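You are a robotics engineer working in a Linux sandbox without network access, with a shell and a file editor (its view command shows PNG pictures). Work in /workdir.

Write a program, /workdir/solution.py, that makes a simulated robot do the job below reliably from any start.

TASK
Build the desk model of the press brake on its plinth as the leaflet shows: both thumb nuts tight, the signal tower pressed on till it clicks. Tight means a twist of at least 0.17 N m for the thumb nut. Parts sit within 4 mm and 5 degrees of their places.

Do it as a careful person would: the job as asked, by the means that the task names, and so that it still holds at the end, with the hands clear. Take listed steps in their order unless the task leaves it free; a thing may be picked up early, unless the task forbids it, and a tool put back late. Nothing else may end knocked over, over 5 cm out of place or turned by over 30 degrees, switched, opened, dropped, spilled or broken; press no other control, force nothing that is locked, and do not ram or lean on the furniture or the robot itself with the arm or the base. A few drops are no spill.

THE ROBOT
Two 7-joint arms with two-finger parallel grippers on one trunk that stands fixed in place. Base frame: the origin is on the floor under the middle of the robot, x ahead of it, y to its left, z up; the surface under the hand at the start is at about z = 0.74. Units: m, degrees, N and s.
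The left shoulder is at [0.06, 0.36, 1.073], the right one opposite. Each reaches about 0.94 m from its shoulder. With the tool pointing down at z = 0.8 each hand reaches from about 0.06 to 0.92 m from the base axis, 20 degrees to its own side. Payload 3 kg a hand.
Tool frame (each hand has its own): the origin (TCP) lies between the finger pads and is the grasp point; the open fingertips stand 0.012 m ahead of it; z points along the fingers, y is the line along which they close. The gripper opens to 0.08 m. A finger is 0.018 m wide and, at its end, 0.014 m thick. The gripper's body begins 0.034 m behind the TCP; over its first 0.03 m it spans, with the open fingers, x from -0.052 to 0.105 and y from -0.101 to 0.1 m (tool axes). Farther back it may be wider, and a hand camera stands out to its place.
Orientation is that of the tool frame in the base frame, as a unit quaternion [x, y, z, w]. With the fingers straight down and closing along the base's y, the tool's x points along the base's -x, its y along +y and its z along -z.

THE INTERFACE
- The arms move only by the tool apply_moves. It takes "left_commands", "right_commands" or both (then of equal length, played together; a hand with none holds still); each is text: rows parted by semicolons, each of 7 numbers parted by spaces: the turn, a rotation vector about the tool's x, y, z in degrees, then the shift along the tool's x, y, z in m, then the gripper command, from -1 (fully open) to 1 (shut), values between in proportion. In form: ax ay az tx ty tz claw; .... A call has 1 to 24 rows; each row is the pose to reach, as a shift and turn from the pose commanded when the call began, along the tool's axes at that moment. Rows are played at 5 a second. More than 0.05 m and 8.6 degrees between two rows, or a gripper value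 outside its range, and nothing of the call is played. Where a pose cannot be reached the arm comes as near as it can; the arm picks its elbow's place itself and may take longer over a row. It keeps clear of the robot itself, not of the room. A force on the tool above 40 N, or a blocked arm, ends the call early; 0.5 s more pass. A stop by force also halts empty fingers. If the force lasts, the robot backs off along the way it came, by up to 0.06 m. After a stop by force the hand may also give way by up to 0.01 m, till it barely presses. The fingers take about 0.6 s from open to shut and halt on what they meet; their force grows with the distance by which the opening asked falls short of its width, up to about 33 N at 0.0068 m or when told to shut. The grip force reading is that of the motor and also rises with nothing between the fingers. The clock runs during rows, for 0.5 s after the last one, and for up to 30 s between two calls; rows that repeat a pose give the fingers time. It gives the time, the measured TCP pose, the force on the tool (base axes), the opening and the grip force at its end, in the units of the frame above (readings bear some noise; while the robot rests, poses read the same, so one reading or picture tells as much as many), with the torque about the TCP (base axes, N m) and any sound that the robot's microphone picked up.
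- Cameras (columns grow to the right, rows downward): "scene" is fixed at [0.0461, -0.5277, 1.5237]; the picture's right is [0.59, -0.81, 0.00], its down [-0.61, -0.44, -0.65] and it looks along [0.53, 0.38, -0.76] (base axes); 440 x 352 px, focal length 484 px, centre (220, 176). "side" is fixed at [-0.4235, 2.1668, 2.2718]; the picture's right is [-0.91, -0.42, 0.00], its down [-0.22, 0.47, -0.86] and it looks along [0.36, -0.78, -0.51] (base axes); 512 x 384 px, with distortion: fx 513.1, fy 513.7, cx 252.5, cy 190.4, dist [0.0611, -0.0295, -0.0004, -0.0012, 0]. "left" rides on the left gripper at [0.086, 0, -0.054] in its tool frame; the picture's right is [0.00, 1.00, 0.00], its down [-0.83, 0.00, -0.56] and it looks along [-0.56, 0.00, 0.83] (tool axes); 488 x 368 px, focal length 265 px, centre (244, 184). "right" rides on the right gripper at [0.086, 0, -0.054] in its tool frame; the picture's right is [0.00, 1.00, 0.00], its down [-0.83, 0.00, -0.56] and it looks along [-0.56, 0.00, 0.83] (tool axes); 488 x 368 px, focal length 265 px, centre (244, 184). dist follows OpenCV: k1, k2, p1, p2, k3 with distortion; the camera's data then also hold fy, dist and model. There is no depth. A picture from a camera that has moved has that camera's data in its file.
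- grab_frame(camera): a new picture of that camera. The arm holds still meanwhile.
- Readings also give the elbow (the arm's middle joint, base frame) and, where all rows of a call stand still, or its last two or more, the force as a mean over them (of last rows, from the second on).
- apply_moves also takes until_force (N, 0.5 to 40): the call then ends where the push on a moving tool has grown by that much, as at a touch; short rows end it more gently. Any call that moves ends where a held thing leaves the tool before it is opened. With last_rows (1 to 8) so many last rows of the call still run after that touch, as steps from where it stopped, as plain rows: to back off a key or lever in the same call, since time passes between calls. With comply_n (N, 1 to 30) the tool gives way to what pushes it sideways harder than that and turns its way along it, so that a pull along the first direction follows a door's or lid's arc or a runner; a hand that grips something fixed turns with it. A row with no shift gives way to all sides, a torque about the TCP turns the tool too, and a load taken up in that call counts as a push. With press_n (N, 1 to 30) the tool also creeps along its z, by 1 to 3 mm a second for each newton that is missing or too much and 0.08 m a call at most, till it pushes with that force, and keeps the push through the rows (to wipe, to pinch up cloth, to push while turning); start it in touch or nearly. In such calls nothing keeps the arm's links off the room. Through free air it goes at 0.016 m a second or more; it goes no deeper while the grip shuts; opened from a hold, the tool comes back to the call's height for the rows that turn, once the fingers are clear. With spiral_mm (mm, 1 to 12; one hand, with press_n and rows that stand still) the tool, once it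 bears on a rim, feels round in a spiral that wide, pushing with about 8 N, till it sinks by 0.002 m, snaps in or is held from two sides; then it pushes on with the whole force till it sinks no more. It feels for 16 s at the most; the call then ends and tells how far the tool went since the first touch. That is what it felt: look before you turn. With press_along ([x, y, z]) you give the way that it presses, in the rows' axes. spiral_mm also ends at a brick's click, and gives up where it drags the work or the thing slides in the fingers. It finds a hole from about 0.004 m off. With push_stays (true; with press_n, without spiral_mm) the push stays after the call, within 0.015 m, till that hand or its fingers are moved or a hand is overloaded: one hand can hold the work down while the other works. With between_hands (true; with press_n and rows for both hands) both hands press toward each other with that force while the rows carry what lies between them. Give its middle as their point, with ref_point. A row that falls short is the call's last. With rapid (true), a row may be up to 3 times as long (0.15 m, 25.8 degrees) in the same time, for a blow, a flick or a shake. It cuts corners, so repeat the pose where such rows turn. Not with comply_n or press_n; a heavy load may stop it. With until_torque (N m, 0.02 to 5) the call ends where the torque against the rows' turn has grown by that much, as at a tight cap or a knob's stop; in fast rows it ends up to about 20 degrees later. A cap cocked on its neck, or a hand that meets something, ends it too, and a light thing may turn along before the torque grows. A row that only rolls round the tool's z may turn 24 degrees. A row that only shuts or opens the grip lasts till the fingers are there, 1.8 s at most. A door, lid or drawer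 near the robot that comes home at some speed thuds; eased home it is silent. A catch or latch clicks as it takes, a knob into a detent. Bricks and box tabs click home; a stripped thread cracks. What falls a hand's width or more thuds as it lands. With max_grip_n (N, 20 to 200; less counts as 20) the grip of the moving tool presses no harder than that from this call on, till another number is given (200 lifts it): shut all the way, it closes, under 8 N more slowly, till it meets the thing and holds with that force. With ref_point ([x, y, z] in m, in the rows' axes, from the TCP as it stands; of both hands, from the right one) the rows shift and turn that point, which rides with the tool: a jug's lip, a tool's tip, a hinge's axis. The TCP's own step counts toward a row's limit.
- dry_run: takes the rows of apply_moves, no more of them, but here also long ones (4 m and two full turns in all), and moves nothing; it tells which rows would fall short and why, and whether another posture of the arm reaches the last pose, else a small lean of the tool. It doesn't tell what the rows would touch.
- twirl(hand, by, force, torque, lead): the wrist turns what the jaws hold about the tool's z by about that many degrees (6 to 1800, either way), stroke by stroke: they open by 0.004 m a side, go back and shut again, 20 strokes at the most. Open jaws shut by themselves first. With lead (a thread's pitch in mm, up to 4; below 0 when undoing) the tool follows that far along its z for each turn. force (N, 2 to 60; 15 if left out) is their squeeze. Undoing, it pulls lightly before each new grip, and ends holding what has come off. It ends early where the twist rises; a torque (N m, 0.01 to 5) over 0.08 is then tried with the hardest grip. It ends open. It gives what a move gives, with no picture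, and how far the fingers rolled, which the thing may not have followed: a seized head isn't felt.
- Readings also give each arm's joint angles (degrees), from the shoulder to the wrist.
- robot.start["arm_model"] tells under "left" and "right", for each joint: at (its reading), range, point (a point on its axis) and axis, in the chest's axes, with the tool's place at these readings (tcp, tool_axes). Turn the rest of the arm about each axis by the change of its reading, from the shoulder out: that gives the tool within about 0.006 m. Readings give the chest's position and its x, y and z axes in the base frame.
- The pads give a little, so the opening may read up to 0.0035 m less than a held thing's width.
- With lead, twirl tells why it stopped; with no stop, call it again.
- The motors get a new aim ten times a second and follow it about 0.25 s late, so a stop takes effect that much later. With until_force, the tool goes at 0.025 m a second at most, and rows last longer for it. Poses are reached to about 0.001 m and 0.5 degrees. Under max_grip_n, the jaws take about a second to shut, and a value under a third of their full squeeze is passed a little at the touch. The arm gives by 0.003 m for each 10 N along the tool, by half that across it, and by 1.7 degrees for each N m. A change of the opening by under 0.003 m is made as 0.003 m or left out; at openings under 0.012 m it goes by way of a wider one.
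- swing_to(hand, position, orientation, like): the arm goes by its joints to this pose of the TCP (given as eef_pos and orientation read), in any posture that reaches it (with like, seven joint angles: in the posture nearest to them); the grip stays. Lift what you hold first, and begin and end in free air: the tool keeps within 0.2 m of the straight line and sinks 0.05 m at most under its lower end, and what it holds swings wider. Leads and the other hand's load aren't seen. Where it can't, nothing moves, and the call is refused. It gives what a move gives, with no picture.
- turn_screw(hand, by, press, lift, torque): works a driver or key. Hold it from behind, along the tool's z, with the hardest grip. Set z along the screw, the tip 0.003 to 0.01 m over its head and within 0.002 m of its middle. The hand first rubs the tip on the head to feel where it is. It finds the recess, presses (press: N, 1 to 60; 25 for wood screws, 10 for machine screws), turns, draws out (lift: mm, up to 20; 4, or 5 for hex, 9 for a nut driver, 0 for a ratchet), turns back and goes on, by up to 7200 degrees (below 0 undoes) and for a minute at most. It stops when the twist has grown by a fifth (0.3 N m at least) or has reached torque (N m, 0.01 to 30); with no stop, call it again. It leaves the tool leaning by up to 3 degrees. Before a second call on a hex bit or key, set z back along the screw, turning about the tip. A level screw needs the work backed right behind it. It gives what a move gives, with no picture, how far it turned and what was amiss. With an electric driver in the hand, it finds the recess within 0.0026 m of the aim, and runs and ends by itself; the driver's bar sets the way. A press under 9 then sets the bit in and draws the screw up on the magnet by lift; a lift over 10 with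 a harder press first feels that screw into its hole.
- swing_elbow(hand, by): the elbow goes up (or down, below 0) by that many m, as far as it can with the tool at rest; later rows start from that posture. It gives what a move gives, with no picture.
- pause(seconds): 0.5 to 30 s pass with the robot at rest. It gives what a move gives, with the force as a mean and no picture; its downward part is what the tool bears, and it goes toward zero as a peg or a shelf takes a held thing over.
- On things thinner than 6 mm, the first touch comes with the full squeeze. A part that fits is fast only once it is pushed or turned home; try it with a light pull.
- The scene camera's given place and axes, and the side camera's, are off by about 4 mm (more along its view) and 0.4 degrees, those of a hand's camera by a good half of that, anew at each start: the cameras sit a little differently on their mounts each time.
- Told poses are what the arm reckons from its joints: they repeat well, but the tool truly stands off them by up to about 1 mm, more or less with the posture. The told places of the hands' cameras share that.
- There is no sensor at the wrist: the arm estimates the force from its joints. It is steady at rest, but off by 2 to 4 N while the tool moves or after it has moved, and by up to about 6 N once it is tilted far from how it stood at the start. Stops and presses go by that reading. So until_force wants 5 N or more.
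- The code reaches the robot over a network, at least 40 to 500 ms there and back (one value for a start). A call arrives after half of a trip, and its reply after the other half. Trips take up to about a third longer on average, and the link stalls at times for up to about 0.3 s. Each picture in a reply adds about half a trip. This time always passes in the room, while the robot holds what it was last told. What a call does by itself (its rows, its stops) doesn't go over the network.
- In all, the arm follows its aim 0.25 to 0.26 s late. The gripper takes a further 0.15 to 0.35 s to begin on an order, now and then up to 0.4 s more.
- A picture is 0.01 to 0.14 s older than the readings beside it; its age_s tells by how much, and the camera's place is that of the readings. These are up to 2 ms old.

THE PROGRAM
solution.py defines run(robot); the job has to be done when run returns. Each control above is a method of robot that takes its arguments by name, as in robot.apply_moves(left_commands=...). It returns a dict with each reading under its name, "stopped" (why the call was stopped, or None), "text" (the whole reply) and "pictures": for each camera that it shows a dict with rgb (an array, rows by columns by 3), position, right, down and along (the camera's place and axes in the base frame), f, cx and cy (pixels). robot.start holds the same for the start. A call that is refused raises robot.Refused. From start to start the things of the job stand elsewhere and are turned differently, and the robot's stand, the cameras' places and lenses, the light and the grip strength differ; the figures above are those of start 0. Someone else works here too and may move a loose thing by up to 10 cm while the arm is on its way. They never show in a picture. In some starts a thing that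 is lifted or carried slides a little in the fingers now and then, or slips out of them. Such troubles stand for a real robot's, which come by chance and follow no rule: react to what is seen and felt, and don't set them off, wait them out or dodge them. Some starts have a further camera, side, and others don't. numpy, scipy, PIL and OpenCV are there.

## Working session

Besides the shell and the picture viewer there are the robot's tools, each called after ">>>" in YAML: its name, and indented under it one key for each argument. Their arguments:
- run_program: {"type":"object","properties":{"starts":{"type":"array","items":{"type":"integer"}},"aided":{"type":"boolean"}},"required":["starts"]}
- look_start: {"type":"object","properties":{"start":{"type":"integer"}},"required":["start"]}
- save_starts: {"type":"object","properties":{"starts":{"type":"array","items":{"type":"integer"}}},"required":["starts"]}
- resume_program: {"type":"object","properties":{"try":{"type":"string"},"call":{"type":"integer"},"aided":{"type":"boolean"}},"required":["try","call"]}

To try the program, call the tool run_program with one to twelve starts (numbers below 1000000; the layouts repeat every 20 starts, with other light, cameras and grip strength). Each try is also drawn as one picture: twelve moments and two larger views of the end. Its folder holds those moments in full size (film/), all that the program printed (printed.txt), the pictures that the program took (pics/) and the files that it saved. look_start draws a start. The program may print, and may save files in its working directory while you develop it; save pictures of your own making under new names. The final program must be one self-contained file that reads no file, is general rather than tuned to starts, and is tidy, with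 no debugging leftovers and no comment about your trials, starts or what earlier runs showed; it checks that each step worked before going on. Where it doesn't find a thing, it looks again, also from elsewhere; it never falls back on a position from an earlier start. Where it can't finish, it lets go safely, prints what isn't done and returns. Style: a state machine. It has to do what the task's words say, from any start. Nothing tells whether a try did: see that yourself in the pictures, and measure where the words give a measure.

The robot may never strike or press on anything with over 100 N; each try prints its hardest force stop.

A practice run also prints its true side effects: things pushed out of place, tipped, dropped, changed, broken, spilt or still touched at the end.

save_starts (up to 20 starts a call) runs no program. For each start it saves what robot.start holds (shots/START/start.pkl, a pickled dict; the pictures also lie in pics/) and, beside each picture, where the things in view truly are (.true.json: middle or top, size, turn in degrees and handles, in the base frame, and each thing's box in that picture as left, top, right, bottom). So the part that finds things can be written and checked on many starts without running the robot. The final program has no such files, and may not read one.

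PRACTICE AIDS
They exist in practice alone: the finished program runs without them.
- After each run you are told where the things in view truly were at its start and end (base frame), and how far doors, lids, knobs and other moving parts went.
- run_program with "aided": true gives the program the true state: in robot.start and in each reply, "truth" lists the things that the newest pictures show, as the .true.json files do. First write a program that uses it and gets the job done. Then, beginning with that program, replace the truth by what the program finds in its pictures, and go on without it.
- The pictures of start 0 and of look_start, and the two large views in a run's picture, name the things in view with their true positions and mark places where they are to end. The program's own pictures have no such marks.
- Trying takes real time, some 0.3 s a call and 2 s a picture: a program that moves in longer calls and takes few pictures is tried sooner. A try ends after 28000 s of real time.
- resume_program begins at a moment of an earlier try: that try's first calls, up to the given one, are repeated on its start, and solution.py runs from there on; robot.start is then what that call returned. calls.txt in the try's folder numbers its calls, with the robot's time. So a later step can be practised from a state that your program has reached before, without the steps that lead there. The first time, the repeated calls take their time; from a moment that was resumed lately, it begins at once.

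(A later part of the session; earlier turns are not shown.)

```bash
cd /workdir && grep -n -i "twirl" runs/035_start292/calls.txt | head -20; grep -n -i -E "click|thud|leaves|left the|slip" runs/035_*/calls.txt | head -60; grep -n -E "TIGHT|click|0\.2[0-9]?\b.*torque|torque" solution.py | head -40
```

```text
1689:TIGHT_TORQUES = (0.3, 0.2)
1709:    TIGHTEN = auto()
1717:FASTENING = {NUT: State.TIGHTEN, TOWER: State.PRESS}
2070:        return State.TIGHTEN
2082:        def resists(torque):
2083:            arm.roll(45, centre, rate=2, until_torque=torque)
2084:            return "torque" in str(arm.reply["stopped"])
2093:            for torque in TIGHT_TORQUES:
2097:                if all(resists(torque) for _ in range(2)):
2103:        """Presses on the top of the tower with the shut fingertips and listens for its click."""
2112:        plan.part.fastened = "snap" in arm.sounds or "click" in arm.sounds
```

```bash
cd /workdir && sed -n 1680,2154p solution.py
```

```text
SURVEY_SPOTS = [(0.52, 0.33, -25), (0.76, 0.33, -12), (0.76, 0.11, 0), (0.52, 0.08, -25)]
ORBIT = [(65, 0), (-20, 20), (-20, -25), (-100, 0), (-165, -15)]
ROUND = [(50, 0), (-30, 0), (-50, -25), (-130, 0)]
SIDE_STEPS = [0.55 * MM * np.sqrt(number) * turn("z", 137.5 * number)[:3, 0] for number in range(16)]
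SURVEY_YAWS = (0, -35, 30)
TRIES_PER_PART = 10
SEARCHES_PER_THING = 14
THREAD_PITCH = 1 * MM
TIGHT_TORQUES = (0.3, 0.2)
PRESS_FORCE = 28
DRAG_FORCE = 7


class State(Enum):
    SURVEY = auto()
    CHOOSE = auto()
    SEARCH = auto()
    APPROACH = auto()
    GRASP = auto()
    TOW = auto()
    DRAG = auto()
    CARRY = auto()
    HAND_OVER = auto()
    AIM = auto()
    FOLLOW = auto()
    SET_DOWN = auto()
    INSERT = auto()
    START_THREAD = auto()
    TIGHTEN = auto()
    PRESS = auto()
    RELEASE = auto()
    INSPECT = auto()
    FINISH = auto()
    DONE = auto()


FASTENING = {NUT: State.TIGHTEN, TOWER: State.PRESS}


class Job:
    """The state machine. Each state is the method of its name, which returns the next state."""

    def __init__(self, robot):
        self.robot = robot
        self.arms = [Arm(robot, "left"), Arm(robot, "right")]
        self.arms[1].other, self.arms[0].other = self.arms
        self.bench = Bench()
        self.planner = Planner(self.bench, self.arms)
        self.plan = None
        self.sought = None
        self.in_hand = None
        self.misses = 0
        self.tries = Counter()

    def run(self, state=State.SURVEY):
        while state is not State.DONE:
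            try:
                state = getattr(self, state.name.lower())()
            except self.robot.Refused as refusal:
                print(f"The robot refused a move: {refusal}")
                state = State.DONE if state is State.FINISH else State.FINISH
        undone = [part.kind.name for part in self.bench.parts if not part.fitted]
        print("Not done: " + ", ".join(undone) if undone else "The model is built.")

    def may_try(self, what, limit=TRIES_PER_PART):
        self.tries[what] += 1
        return self.tries[what] <= limit

    # ------------------------------------------------------------ moves that several states share

    def retire(self, arm):
        if not arm.at_rest:
            arm.sweep(*self.planner.route(arm, arm.rest)[0])

    def travel(self, arm, goal, load=None):
        self.retire(arm.other)
        return arm.sweep(*self.planner.route(arm, goal, load)[0], step=0.04 if load is None else 0.03)

    def look_at(self, arm, point, yaw, **wishes):
        arm.asked_opening = FULL_OPENING
        self.travel(arm, self.planner.vantage(arm, point, yaw, **wishes))
        return arm.look()

    def look_round(self, arm, thing, turned=0):
        distance = 0.15 + thing.kind.size / 2
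        return [self.look_at(arm, thing.middle, (yaw + turned) * arm.sign, distance=distance, pitch=pitch)
                for yaw, pitch in ROUND]

    def overview(self, yaw):
        """Pictures of the whole table, from high above everything on it."""
        views = []
        for arm in self.arms:
            arm.asked_opening = FULL_OPENING
            arm.sweep(raised(arm.aim, max(0, 1.05 - arm.aim[2, 3])), arm.rest)
        for arm in self.arms:
            for x, y, pitch in SURVEY_SPOTS:
                arm.sweep(looking((x, y * arm.sign, TABLE_Z), 0.39, yaw * arm.sign, pitch))
                views.append(arm.look())
            arm.sweep(arm.rest)
        return views

    def follow_hand(self):
        self.plan.part.pose = self.plan.arm.pose @ self.in_hand

    def call_witness(self):
        arm = self.plan.arm.other
        arm.asked_opening = FULL_OPENING
        arm.sweep(*self.planner.route(arm, self.planner.witness(self.plan))[0])

    def back_off(self):
        arm = self.plan.arm
        above = withdrawn(arm.aim, HOVER)
        if not arm.go(above, step=0.01):
            arm.go(above, step=0.01)

    def take_hold(self, plan):
        """Goes in and shuts the fingers on the part. Tells whether they hold it."""
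        arm, part = plan.arm, plan.part
        target = part.pose @ plan.reach
        arm.go(target, step=0.0015 if plan.pinched else 0.005, until_force=10)
        if gap(arm.pose, target)[0] > (3.5 if plan.pinched else 2.5) * MM:
            return False
        arm.set_opening(0)
        missed = (inverse(arm.pose) @ part.pose @ plan.grip)[:3, 3]
        if arm.holds(plan.width):
            self.in_hand = pose(missed * (1, 0, 1)) @ inverse(plan.grip)
        return arm.holds(plan.width)

    def let_go(self):
        """Opens the fingers and backs off. Empty fingers open only once they are clear of what is beside them."""
        arm, self.in_hand = self.plan.arm, None
        if arm.shut_on_nothing:
            self.back_off()
            arm.loosen(self.plan.width)
        else:
            arm.loosen(self.plan.width)
            self.back_off()

    def take_back(self):
        """Turns the plan round, so that the part is set down and can be taken afresh."""
        self.plan.goal, self.plan.purpose = self.planner.refuge(self.plan), Purpose.SET_ASIDE
        return State.CARRY

    def overturn(self):
        """Takes a held part to be the other way up from now on, and puts it back."""
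        plan = self.plan
        plan.start, plan.goal, self.in_hand = (frame @ OVERTURN for frame in (plan.start, plan.goal, self.in_hand))
        return self.take_back()

    def lost(self):
        """Takes the hands away from a part that they missed or dropped, to look for it below."""
        plan, part = self.plan, self.plan.part
        if self.in_hand is not None:
            self.follow_hand()
            below = (end for end in (plan.start, plan.goal)
                     if np.linalg.norm((end - part.pose)[:2, 3]) < 0.03 and part.kind.elevation(end) < MODEL_HEIGHT)
            part.pose = next(below, part.kind.on_table(part.pose))
        self.let_go()
        self.retire(plan.arm.other)
        self.sought = self.bench.plinth if part.fitted else part
        return State.SEARCH

    # ------------------------------------------------------------ the states

    def survey(self):
        """Finds everything on the table and calibrates the cameras on the plinth."""
        bench = self.bench
        if not self.may_try(State.SURVEY, len(SURVEY_YAWS)):
            return State.FINISH
        views = self.overview(SURVEY_YAWS[self.tries[State.SURVEY] - 1])
        bench.table = Chart(views, []).table()
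        large = [bench.plinth, *bench.racks, bench.leaflet]
        if not all([bench.search(thing, views, bench.standing) for thing in large]):
            return State.SURVEY
        close = [self.look_at(arm, bench.plinth.middle, yaw * arm.sign, distance=0.23, pitch=pitch)
                 for arm in self.arms for yaw, pitch in ORBIT]
        if not calibrate(self.arms, bench.plinth, views + close, bench.things):
            return State.SURVEY
        for rack in bench.racks:
            align(bench.group(rack), views, bench.things, slack(6, 6, yaw=2))
        found = [bench.search(part, views, bench.standing) for part in bench.parts if part.pose is None]
        return State.CHOOSE if all(found) or self.tries[State.SURVEY] == len(SURVEY_YAWS) else State.SURVEY

    def choose(self):
        """Plans the next move of the leaflet's first unfinished step."""
        step = next((step for step in self.bench.steps if not all(part.fitted for part in step)), [])
        parts = [part for part in step if not part.fitted]
        if not parts:
            return State.FINISH
        self.sought = next((part for part in parts if part.pose is None), None)
        if self.sought:
            return State.SEARCH
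        self.plan = self.planner.next_plan(parts)
        return State.APPROACH if self.plan and self.may_try(self.plan.part) else State.FINISH

    def search(self):
        """Looks closely round the spot where a thing is believed to be; without such a spot, all over the table."""
        thing, bench = self.sought, self.bench
        self.planner.handy.clear()
        if not self.may_try((thing, State.SEARCH), SEARCHES_PER_THING):
            return State.FINISH
        sightings = bench.astray if thing in bench.parts else bench.standing
        yaw = SURVEY_YAWS[self.tries[thing, State.SEARCH] % len(SURVEY_YAWS) - 1]
        if thing.pose is None:
            bench.search(thing, self.overview(yaw), sightings)
            return State.SEARCH
        spot = thing.middle
        arm = min(self.arms, key=lambda arm: arm.strain(tool(spot)) - arm.sign * spot[1])
        views = self.look_round(arm, thing, yaw)
        if thing in bench.parts:
            bench.track_boards(spot, views)
        found = bench.search(thing, views, sightings, GOOD_MATCH)
        return State.CHOOSE if found and np.linalg.norm(thing.middle - spot) < 0.04 else State.SEARCH

    def approach(self):
        """Goes over the part and makes sure that it is still there."""
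        plan, bench = self.plan, self.bench
        arm, part = plan.arm, plan.part
        arm.asked_opening = plan.opening
        if not self.travel(arm, withdrawn(plan.start @ plan.reach, HOVER)):
            self.planner.letdowns.append(plan.start @ plan.reach)
            return State.CHOOSE
        views = [arm.look()]
        self.sought = bench.plinth if part.fitted else part.rack or part
        if not bench.recognise(self.sought, views):
            return State.SEARCH
        part.pose = min(part.kind.alike(part.pose), key=lambda frame: gap(frame, plan.start)[1])
        if self.sought is not part:
            align([part], views, bench.things, slack(0.6, 0.6, roll=1.5, pitch=1 * (part.kind is POST)))
        elif abs(part.pose[2, 2]) > 0.7 and bench.is_overturned(part, views):
            part.pose = part.pose @ OVERTURN
        distance, angle = gap(plan.start, part.pose)
        if distance > 6 * MM or angle > 6:
            return State.CHOOSE
        return State.DRAG if plan.purpose is Purpose.DRAG else State.GRASP

    def grasp(self):
        """Takes the part and, unless it serves as a handle, lifts it clear."""
        plan, arm = self.plan, self.plan.arm
        plan.part.rack = None
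        if not self.take_hold(plan):
            self.planner.letdowns.append(plan.start @ plan.reach)
            return self.lost()
        if plan.purpose is Purpose.TOW:
            return State.TOW
        arm.go(withdrawn(arm.aim, HOVER), step=0.006)
        return State.CARRY if arm.holds(plan.width) else self.lost()

    def tow(self):
        """Slides the plinth by the plate in the fingers."""
        plan, bench = self.plan, self.bench
        before = plan.arm.pose
        plan.arm.go(raised(plan.goal @ inverse(plan.start) @ plan.arm.aim, -0.5 * MM), step=0.004, hold=2)
        bench.put(bench.plinth, shift(*(plan.arm.pose - before)[:2, 3]) @ bench.plinth.pose)
        plan.goal = plan.part.pose
        return State.RELEASE

    def drag(self):
        """Pulls a part that can't be gripped along under the shut fingertips."""
        plan, arm = self.plan, self.plan.arm
        arm.set_opening(0)
        arm.go(raised(plan.part.pose @ plan.reach, -8 * MM), step=0.003, until_force=6)
        arm.go(plan.goal @ inverse(plan.start) @ arm.aim, step=0.002, press_n=DRAG_FORCE,
               press_along=(-arm.aim[2, :3]).tolist())
        self.back_off()
        self.sought = plan.part
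        return State.SEARCH

    def carry(self):
        """Brings the part to the other hand, or over its goal with the idle hand's camera beside it."""
        plan, bypass = self.plan, self.plan.part.kind.bypass
        self.follow_hand()
        passing = plan.purpose is Purpose.HAND_OVER
        over = plan.goal if passing else raised(plan.goal @ shift(*bypass[:2]), bypass[2] + SLIDE)
        self.travel(plan.arm, over @ inverse(self.in_hand), plan.part)
        self.follow_hand()
        if not plan.arm.holds(plan.width):
            return self.lost()
        if passing:
            return State.HAND_OVER
        self.call_witness()
        self.misses, plan.arm.sounds = 0, ""
        return State.AIM

    def hand_over(self):
        """The other hand takes the part by its top, and the first one lets go."""
        plan, bench, sequel = self.plan, self.bench, self.plan.sequel
        giver, taker, part = plan.arm, sequel.arm, plan.part
        taker.asked_opening = sequel.opening
        if taker.at_rest:
            taker.sweep(backed(part.pose @ sequel.grip, 3 * HOVER))
        taker.go(backed(part.pose @ sequel.grip, HOVER), step=0.015, hold=2)
        giver.go(hold=1)
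        if not giver.holds(plan.width):
            taker.go(backed(taker.aim, 2 * HOVER))
            return self.lost()
        views = [giver.look(), taker.look()]
        self.follow_hand()
        bench.check_hold(part, views, giver.pose, plan.pinched)
        if bench.is_overturned(part, views) and part.kind.elevation(plan.start) < MODEL_HEIGHT:
            taker.go(backed(taker.aim, 2 * HOVER))
            return self.overturn()
        align([part], views[1:], bench.things, slack(1.5, 3, 1.5), taker.pose)
        if not self.take_hold(sequel):
            taker.loosen(sequel.width)
            taker.go(backed(taker.aim, 3 * HOVER), step=0.01)
            return State.HAND_OVER if self.may_try(part) else State.FINISH
        giver.loosen(plan.width)
        giver.go(backed(giver.aim, 3 * HOVER), step=0.01)
        self.plan = sequel
        return State.CARRY

    def aim(self):
        """Finds the held part and its goal in the pictures of both hands."""
        plan, bench = self.plan, self.bench
        views = [plan.arm.look(), plan.arm.other.look()]
        self.follow_hand()
        if plan.purpose is Purpose.FIT:
            if not bench.locate_model(*views):
                return State.FOLLOW
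            plan.goal = bench.locate_seat(plan.part, views)
        bench.check_hold(plan.part, views, plan.arm.pose, plan.pinched)
        self.in_hand = inverse(plan.arm.pose) @ plan.part.pose
        if plan.purpose is not Purpose.FIT:
            return State.SET_DOWN
        return self.overturn() if bench.is_overturned(plan.part, views) else State.INSERT

    def follow(self):
        """Looks for the model, which has been moved, with the idle hand, while the other one keeps what it holds."""
        plan, bench = self.plan, self.bench
        load = None if self.in_hand is None else plan.part
        self.travel(plan.arm, plan.arm.rest, load)
        plan.part.pose = None
        views = self.look_round(plan.arm.other, bench.plinth)
        if not bench.search(bench.plinth, views, bench.standing, GOOD_MATCH) or not self.may_try(plan.part):
            return State.FINISH
        plan.goal = bench.plinth.pose @ plan.part.seat
        if not load:
            self.travel(plan.arm, raised(plan.goal @ plan.grip, HOVER))
            return State.INSPECT
        return State.CARRY if plan.arm.strain(plan.goal @ plan.grip) <= 1 else self.take_back()

    def set_down(self):
        """Stands the part on the table."""
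        plan = self.plan
        goal = plan.goal @ inverse(self.in_hand)
        plan.arm.go(raised(goal, 0.014), step=0.01)
        plan.arm.go(raised(goal, -1 * MM), step=0.0015, until_force=6)
        if not plan.arm.holds(plan.width):
            return self.lost()
        plan.part.pose = plan.goal
        self.let_go()
        self.retire(plan.arm.other)
        return State.CHOOSE

    def insert(self):
        """Lowers the part into its place; where it lands on an edge, the next try goes a little to one side."""
        plan = self.plan
        arm, kind = plan.arm, plan.part.kind
        goal = pose(SIDE_STEPS[self.misses]) @ plan.goal @ inverse(self.in_hand)
        beside = pose(plan.goal[:3, :2] @ kind.bypass[:2]) @ goal
        arm.go(raised(beside, kind.bypass[2] + 0.012), raised(beside, kind.travel + 0.008), step=0.006)
        if arm.holds(plan.width):
            arm.go(raised(goal, kind.travel + 0.004), step=0.002, hold=1)
        if arm.holds(plan.width):
            arm.go(raised(goal, -2 * MM), step=0.0015, until_force=7)
        if not arm.holds(plan.width):
            return self.lost()
        if arm.pose[2, 3] - goal[2, 3] < kind.leeway:
            return State.START_THREAD if kind is NUT else FASTENING.get(kind, State.RELEASE)
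        self.misses += 1
        arm.go(raised(goal, kind.travel + 0.014), step=0.005, hold=2)
        if self.misses < len(SIDE_STEPS):
            return State.AIM
        arm.go(raised(beside, kind.travel + 0.016), step=0.002)
        return self.take_back()

    def start_thread(self):
        """Turns the nut on the end of its stud, first back and then on, so that it takes the thread."""
        plan, arm = self.plan, self.plan.arm
        self.retire(arm.other)
        axis = pose(plan.goal[:3, 3])
        for end, sink in enumerate((0, 1.2 * MM)):
            degrees = 0.9 * arm.roll_room()[end]
            shares = np.linspace(0, 1, int(abs(degrees) / 7) + 2)[1:]
            arm.go(*[raised(axis @ turn("z", -share * degrees) @ inverse(axis) @ arm.aim, -share * sink)
                     for share in shares])
            if not arm.holds(plan.width):
                return State.RELEASE
        return State.TIGHTEN

    def tighten(self):
        """Runs the nut down with a light grip, which slips at the end, then turns it tight with a firm one."""
        plan, arm = self.plan, self.plan.arm
        centre, loose = (plan.goal @ plan.grip)[:3, 3], plan.width + 7 * MM

        def new_grip(opening, position):
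            arm.set_opening(loose)
            arm.roll(arm.roll_room()[0], position)
            arm.set_opening(opening)

        def resists(torque):
            arm.roll(45, centre, rate=2, until_torque=torque)
            return "torque" in str(arm.reply["stopped"])

        arm.set_opening(loose)
        if not arm.go(tool(centre, arm.twist(arm.aim)), step=0.004, until_force=10):
            return State.RELEASE
        for strokes in (8, 2, 4):
            for _ in range(strokes):
                new_grip(plan.width - 2.5 * MM, centre + THREAD_PITCH * UP)
                arm.roll(arm.roll_room()[1], centre)
            for torque in TIGHT_TORQUES:
                new_grip(0, centre)
                if not arm.holds(plan.width):
                    return State.RELEASE
                if all(resists(torque) for _ in range(2)):
                    plan.part.fastened = True
                    return State.RELEASE
        return State.RELEASE

    def press(self):
        """Presses on the top of the tower with the shut fingertips and listens for its click."""
        plan, arm = self.plan, self.plan.arm
        if self.in_hand is not None:
            self.let_go()
        top = tool(apply(plan.goal, (0, 0, TOWER.corners[:, 2].max() + FINGERTIP)), arm.twist(arm.aim))
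        arm.set_opening(0)
        arm.go(raised(top, 0.012), step=0.006, hold=1)
        arm.go(raised(top, -3 * MM), step=0.0015, until_force=6)
        arm.go(hold=12, press_n=PRESS_FORCE)
        plan.part.fastened = "snap" in arm.sounds or "click" in arm.sounds
        self.back_off()
        arm.set_opening(FULL_OPENING / 2)
        return State.INSPECT

    def release(self):
        """Lets go of the part in its place."""
        self.let_go()
        return State.INSPECT

    def inspect(self):
        """Checks with both cameras that the part sits in its place."""
        arm, part, bench = self.plan.arm, self.plan.part, self.bench
        part.pose = self.plan.goal
        if arm.other.at_rest:
            self.call_witness()
        views = [arm.look(), arm.other.look()]
        self.retire(arm.other)
        if not bench.locate_model(*views):
            return State.FOLLOW
        self.sought, part.fitted = part, False
        if not bench.find_at_seat(part, views):
            return State.SEARCH
        part.fitted = bench.is_seated(part) and (part.fastened or part.kind not in FASTENING)
        centred = np.linalg.norm((part.pose - self.plan.goal)[:2, 3]) < 3 * MM
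        if not part.fitted and centred and part.kind in FASTENING:
            return FASTENING[part.kind] if self.may_try((part, "fastening"), 2) else State.FINISH
        return State.CHOOSE

    def finish(self):
        """Puts back what a hand still holds and takes the hands clear."""
        if self.in_hand is not None:
            self.plan.goal = self.planner.refuge(self.plan)
            self.follow_hand()
            self.travel(self.plan.arm, raised(self.plan.goal @ inverse(self.in_hand), HOVER), self.plan.part)
            self.set_down()
        for arm in self.arms:
            self.retire(arm)
        return State.DONE


def run(robot):
    Job(robot).run()
```

```bash
cd /workdir && grep -n -E "open\(|imwrite|pickle|np\.load|print\(|truth|TODO|debug" solution.py; python -m pyflakes solution.py 2>/dev/null; for d in runs/035_*; do cmp solution.py $d/solution.py && echo same $d $(tail -1 $d/calls.txt); done
```

```text
1740:                print(f"The robot refused a move: {refusal}")
1743:        print("Not done: " + ", ".join(undone) if undone else "The model is built.")
same runs/035_start292 492 1287.6 s apply_moves
same runs/035_start293 587 1348.8 s apply_moves
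same runs/035_start294 590 1448.8 s apply_moves
same runs/035_start295 517 1348.2 s apply_moves
same runs/035_start296 537 1268.8 s apply_moves
same runs/035_start297 334 852.5 s apply_moves
same runs/035_start298 521 1213.3 s apply_moves
same runs/035_start299 515 1307.0 s apply_moves
same runs/035_start300 527 1239.2 s apply_moves
same runs/035_start301 494 1094.8 s apply_moves
same runs/035_start302 519 1183.8 s apply_moves
same runs/035_start303 569 1356.6 s apply_moves
```

```bash
cd /workdir && md5sum solution.py && ls runs/035_start292/pics | head -30 | tr '\n' ' ' && python - <<'E'
import glob,itertools
print()
for d in sorted(glob.glob('/workdir/runs/035_*')):
    fs=sorted(glob.glob(d+'/pics/*.png'),key=lambda f:int(f.split('/')[-1].split('_')[0]))
    seq=[(int(f.split('/')[-1].split('_')[0]),f.split('_')[-1][0]) for f in fs if f.split('_')[-1][0] in 'lr']
    print(d[-3:],len(seq),''.join(c for _,c in seq))
    out=[]
    for k,g in itertools.groupby(seq[20:],key=lambda x:x[1]):
        g=list(g)
        if len(g)>=4: out.append((k,[n for n,_ in g]))
    print('    ',out)
E
```

```text
49919bacd25276ed8ffbb4f4b6b68874  solution.py
000_left.json 000_left.png 000_right.json 000_right.png 000_scene.json 000_scene.png 000_side.json 000_side.png 005_left.json 005_left.png 008_left.json 008_left.png 010_left.json 010_left.png 013_left.json 013_left.png 017_right.json 017_right.png 019_right.json 019_right.png 022_right.json 022_right.png 024_right.json 024_right.png 029_left.json 029_left.png 034_left.json 034_left.png 039_left.json 039_left.png 
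292 106 lrllllrrrrlllllrrrrrrrlrlllrlrllrllrrrlrlrrlrlrrlrlllrlrllrlrrrlrlrrlrlrrlrlrrlrlllrlrrrlrlrrlrlrrlrlrrlrl
     []
293 126 lrllllrrrrlllllrrrrrllrlrllrlrrrrrrrrrrrrlllrlrrrlrlrrrrrrrlrlllrlrllrlrllrlrllrlrrrrrrrrlrlrrlrlrrlrlrrlrlrrlrlrrlrlrlrlrrlrl
     [('r', [107, 112, 114, 117, 119, 121, 125, 127, 131, 134, 138, 147]), ('r', [209, 216, 218, 220, 223, 225, 232]), ('r', [333, 339, 348, 350, 352, 354, 356, 367])]
294 130 lrllllrrrrlllllrrrrrllrlrllrlrrrrrrrrlrrlrrlrrlllrrrlrlrrlrlrrlrlllrlrllrlrllrlrrrlrlrrlrlrlllrlrrrlrlrrlrlrrlrlllrlrlrrrlrlrlrlrl
     [('r', [117, 122, 130, 132, 135, 139, 142, 150])]
295 108 lrllllrrrrlllllrrrrrllrlrllrlrlrllrrrlllrlrrrlrlrrlrlllrlrllrlrrrlrlllrlrrrlrlllrlrllrlrrrlrlrrlrlllrlrrrlrl
     []
296 118 lrllllrrrrlllllrrrrrllrlrllrlrlrllrlrrrlrlrrlrlllrlrllrlrllrlrrrlrlrrrrrrrlrlrllllrrrrrrlrlllrlrrrlrlrrlrlllrlrlrrrlrl
     [('r', [286, 293, 295, 299, 302, 307, 314]), ('l', [331, 335, 339, 343]), ('r', [348, 350, 352, 356, 359, 368])]
297 87 lrllllrrrrlllllrrrrrllrlrllrlrllrrrlllrllrlrrrlrlrrlrlllrlrllrlrllrlrllllllllllllllllll
     [('l', [319, 327, 329, 331, 333, 336, 338, 340, 345, 347, 358, 361, 363, 367, 370, 372, 374, 378])]
298 112 lrllllrrrrlllllrrrrrllrlrllrlrrrlrlrrlrlrrlrlllrlrllrlrrrlrlrrlrlrrlrlllrlrlrrrrlrrrrllrlrrrlrlrrlrlllrlrrrlrlrl
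     [('r', [375, 377, 381, 385]), ('r', [401, 405, 409, 412])]
299 105 lrllllrrrrlllllrrrrrllrlrllrlrlrrrlllrlrrrlrlrrlrlllrlrllrlrllrlrrrlrlrrlrlllrlrrrlrlrrlrlrrlrlllrlrrrlrl
     []
300 108 lrllllrrrrlllllrrrrrllrlrllrlrrrlrrlrlllrlrrrlrlrrlrlllrlrllrlrrrlrlrrlrlrrlrlrrlrlrrlrlrrlrlrrlrlllrlrrrlrl
     []
301 102 lrllllrrrrlllllrrrrrllrlrllrlrrrlrlrrlrlrrlrlllrlrllrlrllrlrllrlrrrlrlrrlrlllrlrrrlrlrrlrlrrlrlrlrrlrl
     []
302 113 lrllllrrrrlllllrrrrrllrlrllrlrrrlllrlrlllrlrlrrrlrlrrlrlllrlrllrlrrrlrlrrlrlrrlrlllrlrrrlrlrrlrlrrlrlllrlrlrrrlrl
     []
303 120 lrllllrrrrlllllrrrrrllrlrllrlrrrlrrlrrlllrllrlrrrlrlrrlrlllrlrllrlrrrlrlllrlrrrlrlllrlrrrlrlrrlrlrrlrlrrlrlrrrrrrrrllrlr
     [('r', [569, 580, 582, 584, 588, 591, 593, 603])]
```

```bash
cd /workdir && cat > tools/episodes.py <<'E'
import cv2,glob,sys,numpy as np
def row(start,first,last,before=1,n=6):
    d=f'/workdir/runs/035_start{start}'
    fs=sorted([f for f in glob.glob(d+'/pics/*.png')],key=lambda f:int(f.split('/')[-1].split('_')[0]))
    num=[int(f.split('/')[-1].split('_')[0]) for f in fs]
    i=num.index(first)-before
    ims=[]
    for f in fs[i:i+n]:
        im=cv2.imread(f);im=(255*np.clip(im/np.percentile(im,99.5),0,1)**.7).astype(np.uint8)
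        im=cv2.resize(im,(320,241),interpolation=cv2.INTER_AREA)
        cv2.putText(im,f'{start} '+f.split('/')[-1][:5],(5,18),0,.55,(0,0,255),2);ims.append(im)
    while len(ims)<n: ims.append(ims[0]*0)
    return np.hstack(ims)
A=[row(293,107,0,0),row(293,125,0,0),row(293,209,0,0),row(293,333,0,0),row(294,117,0,0)]
B=[row(296,286,0,0),row(296,331,0,3),row(296,343,0,0),row(298,375,0,2),row(298,401,0,1),row(303,569,0,0)]
cv2.imwrite('view/a.png',np.vstack(A));cv2.imwrite('view/b.png',np.vstack(B))
E
python tools/episodes.py; sed -n 95,125p runs/035_start293/calls.txt | tr '\n' ';'
```

```text
95 239.7 s grab_frame;96 244.0 s apply_moves;97 244.2 s grab_frame;98 256.4 s apply_moves;99 257.3 s apply_moves;100 257.4 s grab_frame;101 261.5 s apply_moves;102 261.6 s grab_frame;103 264.4 s apply_moves;104 265.7 s swing_elbow;105 266.7 s apply_moves;106 266.9 s grab_frame;107 271.1 s apply_moves;108 271.2 s grab_frame;109 289.9 s apply_moves;110 291.4 s apply_moves;111 291.5 s grab_frame;112 294.3 s apply_moves;113 295.8 s apply_moves;114 298.0 s apply_moves;115 303.0 s apply_moves;116 308.5 s apply_moves;117 309.4 s swing_elbow;118 310.5 s apply_moves;119 310.6 s grab_frame;120 310.9 s grab_frame;121 313.3 s apply_moves;122 316.5 s apply_moves;123 318.4 s apply_moves;124 320.1 s apply_moves;125 323.8 s apply_moves;
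```

View /workdir/view/a.png

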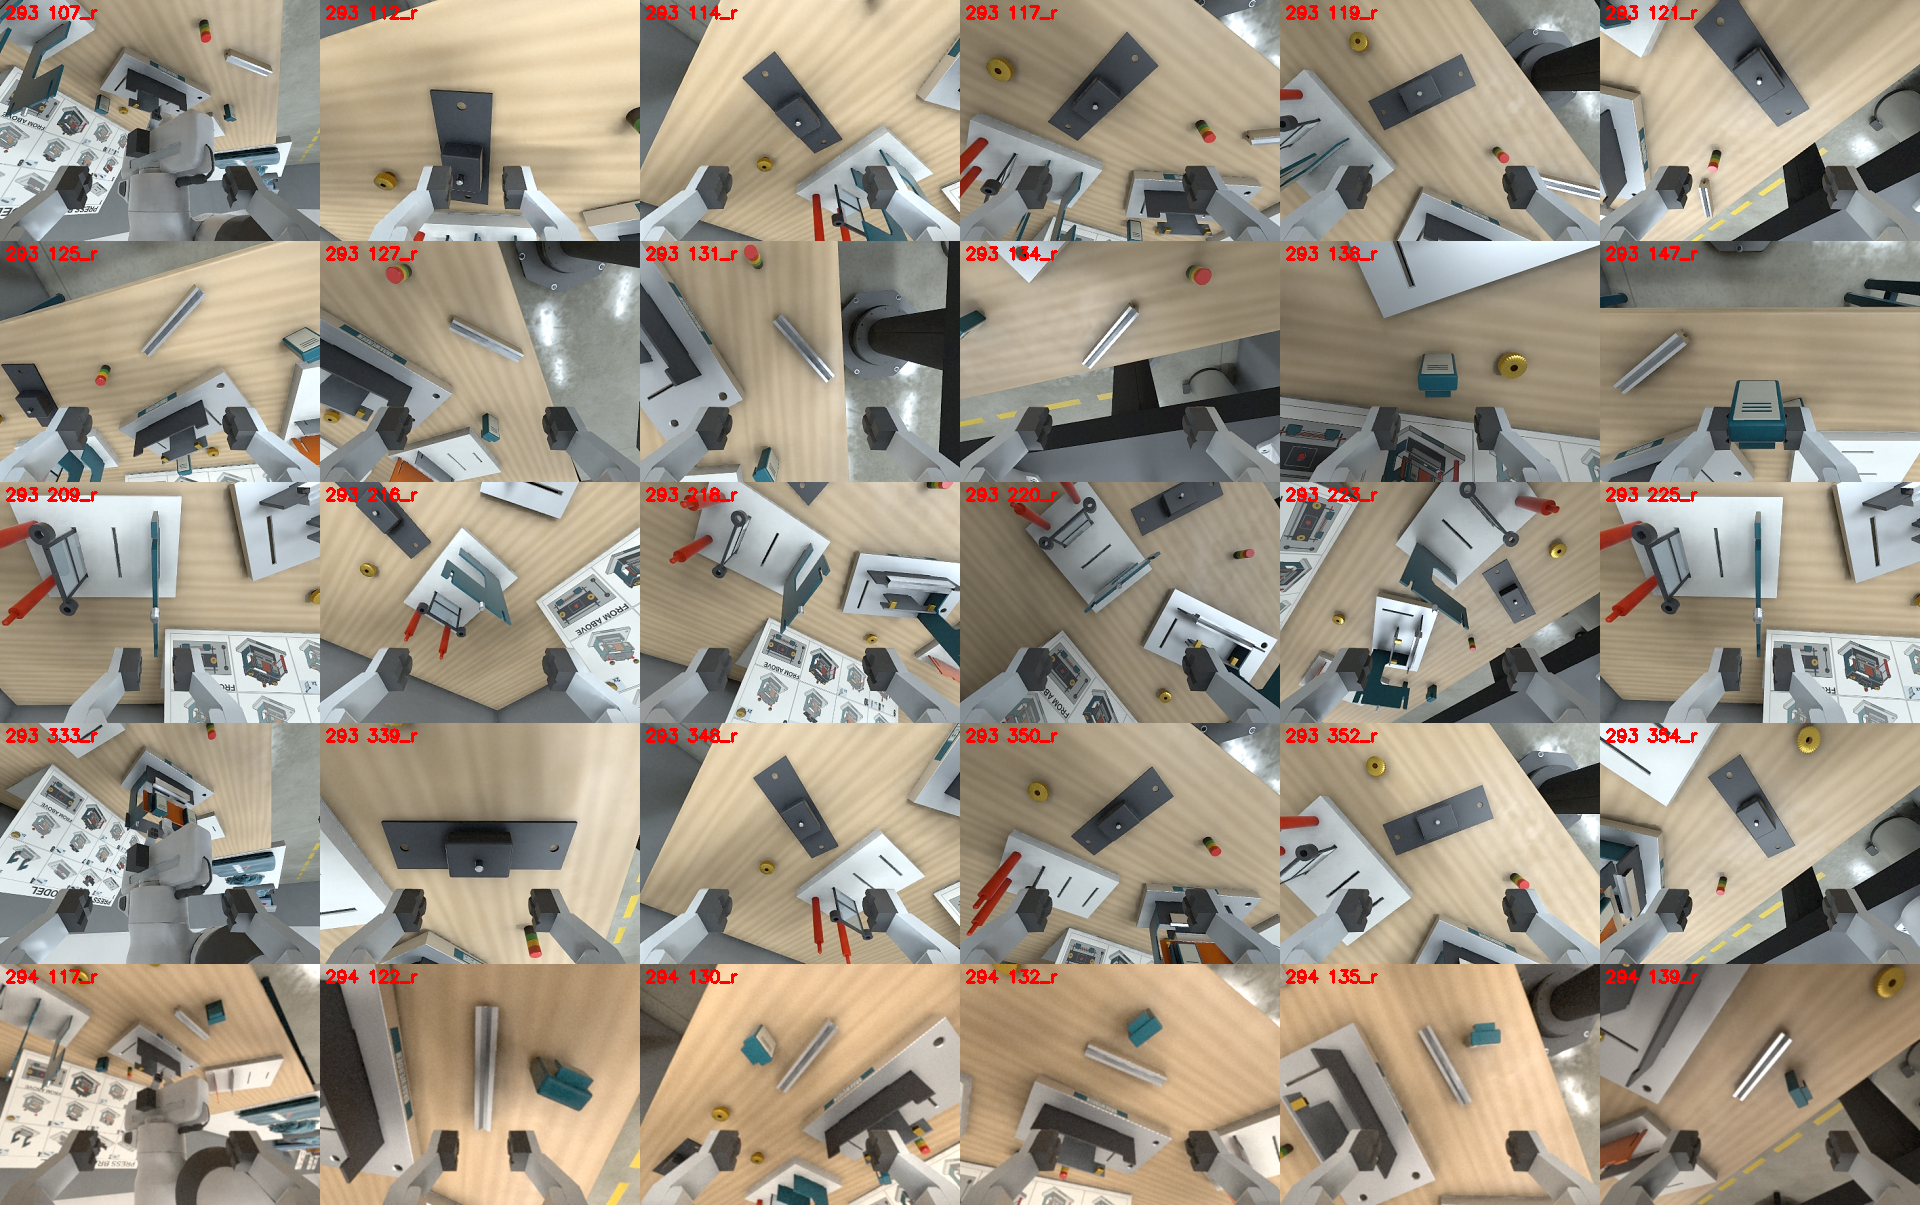

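View /workdir/view/b.png

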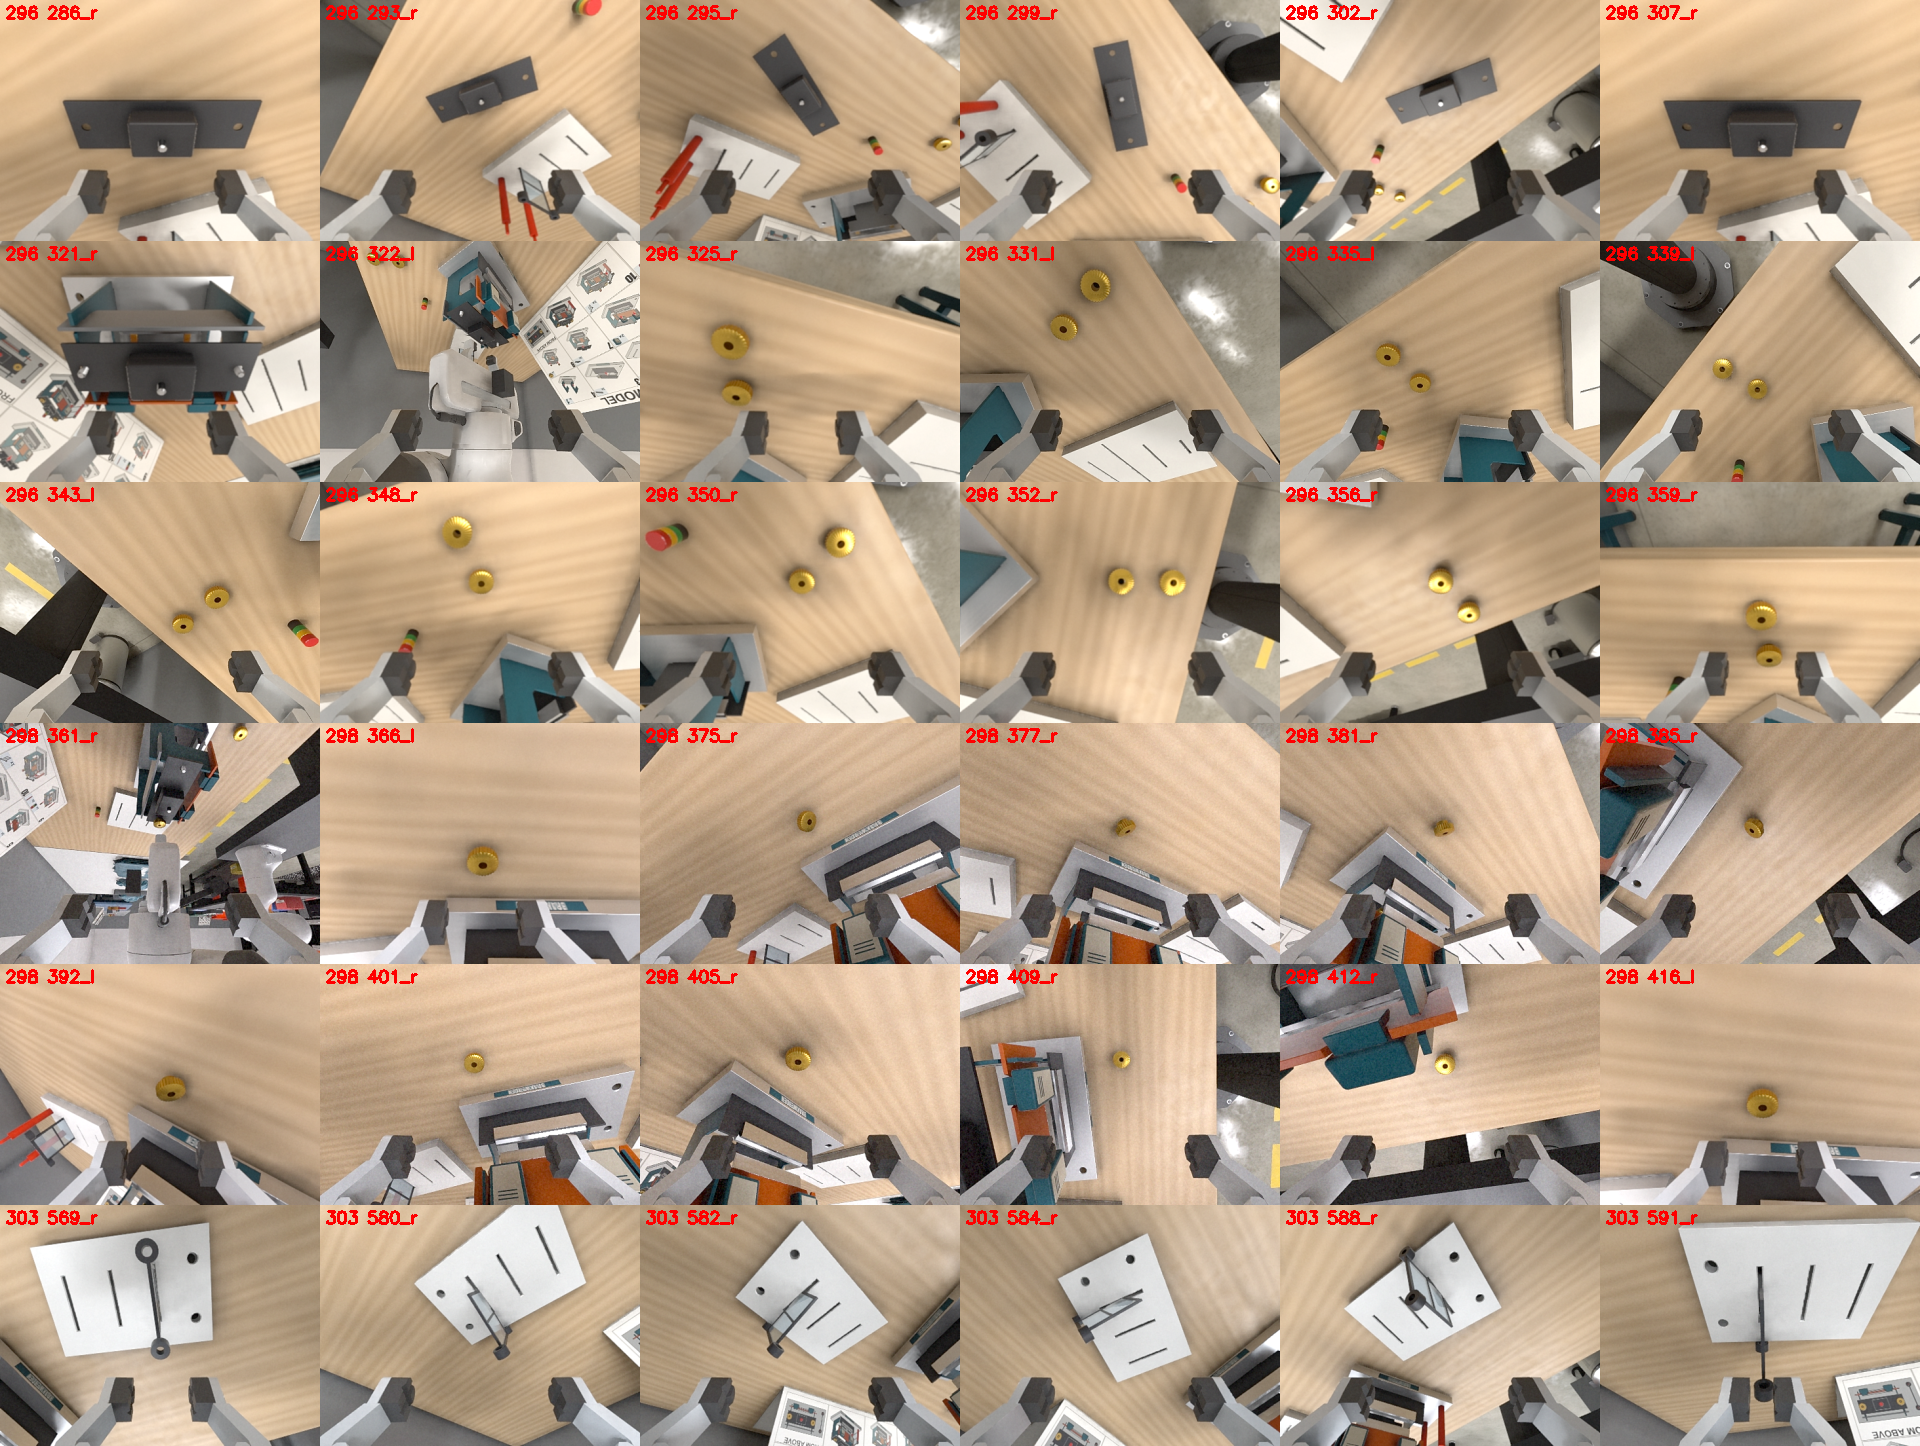

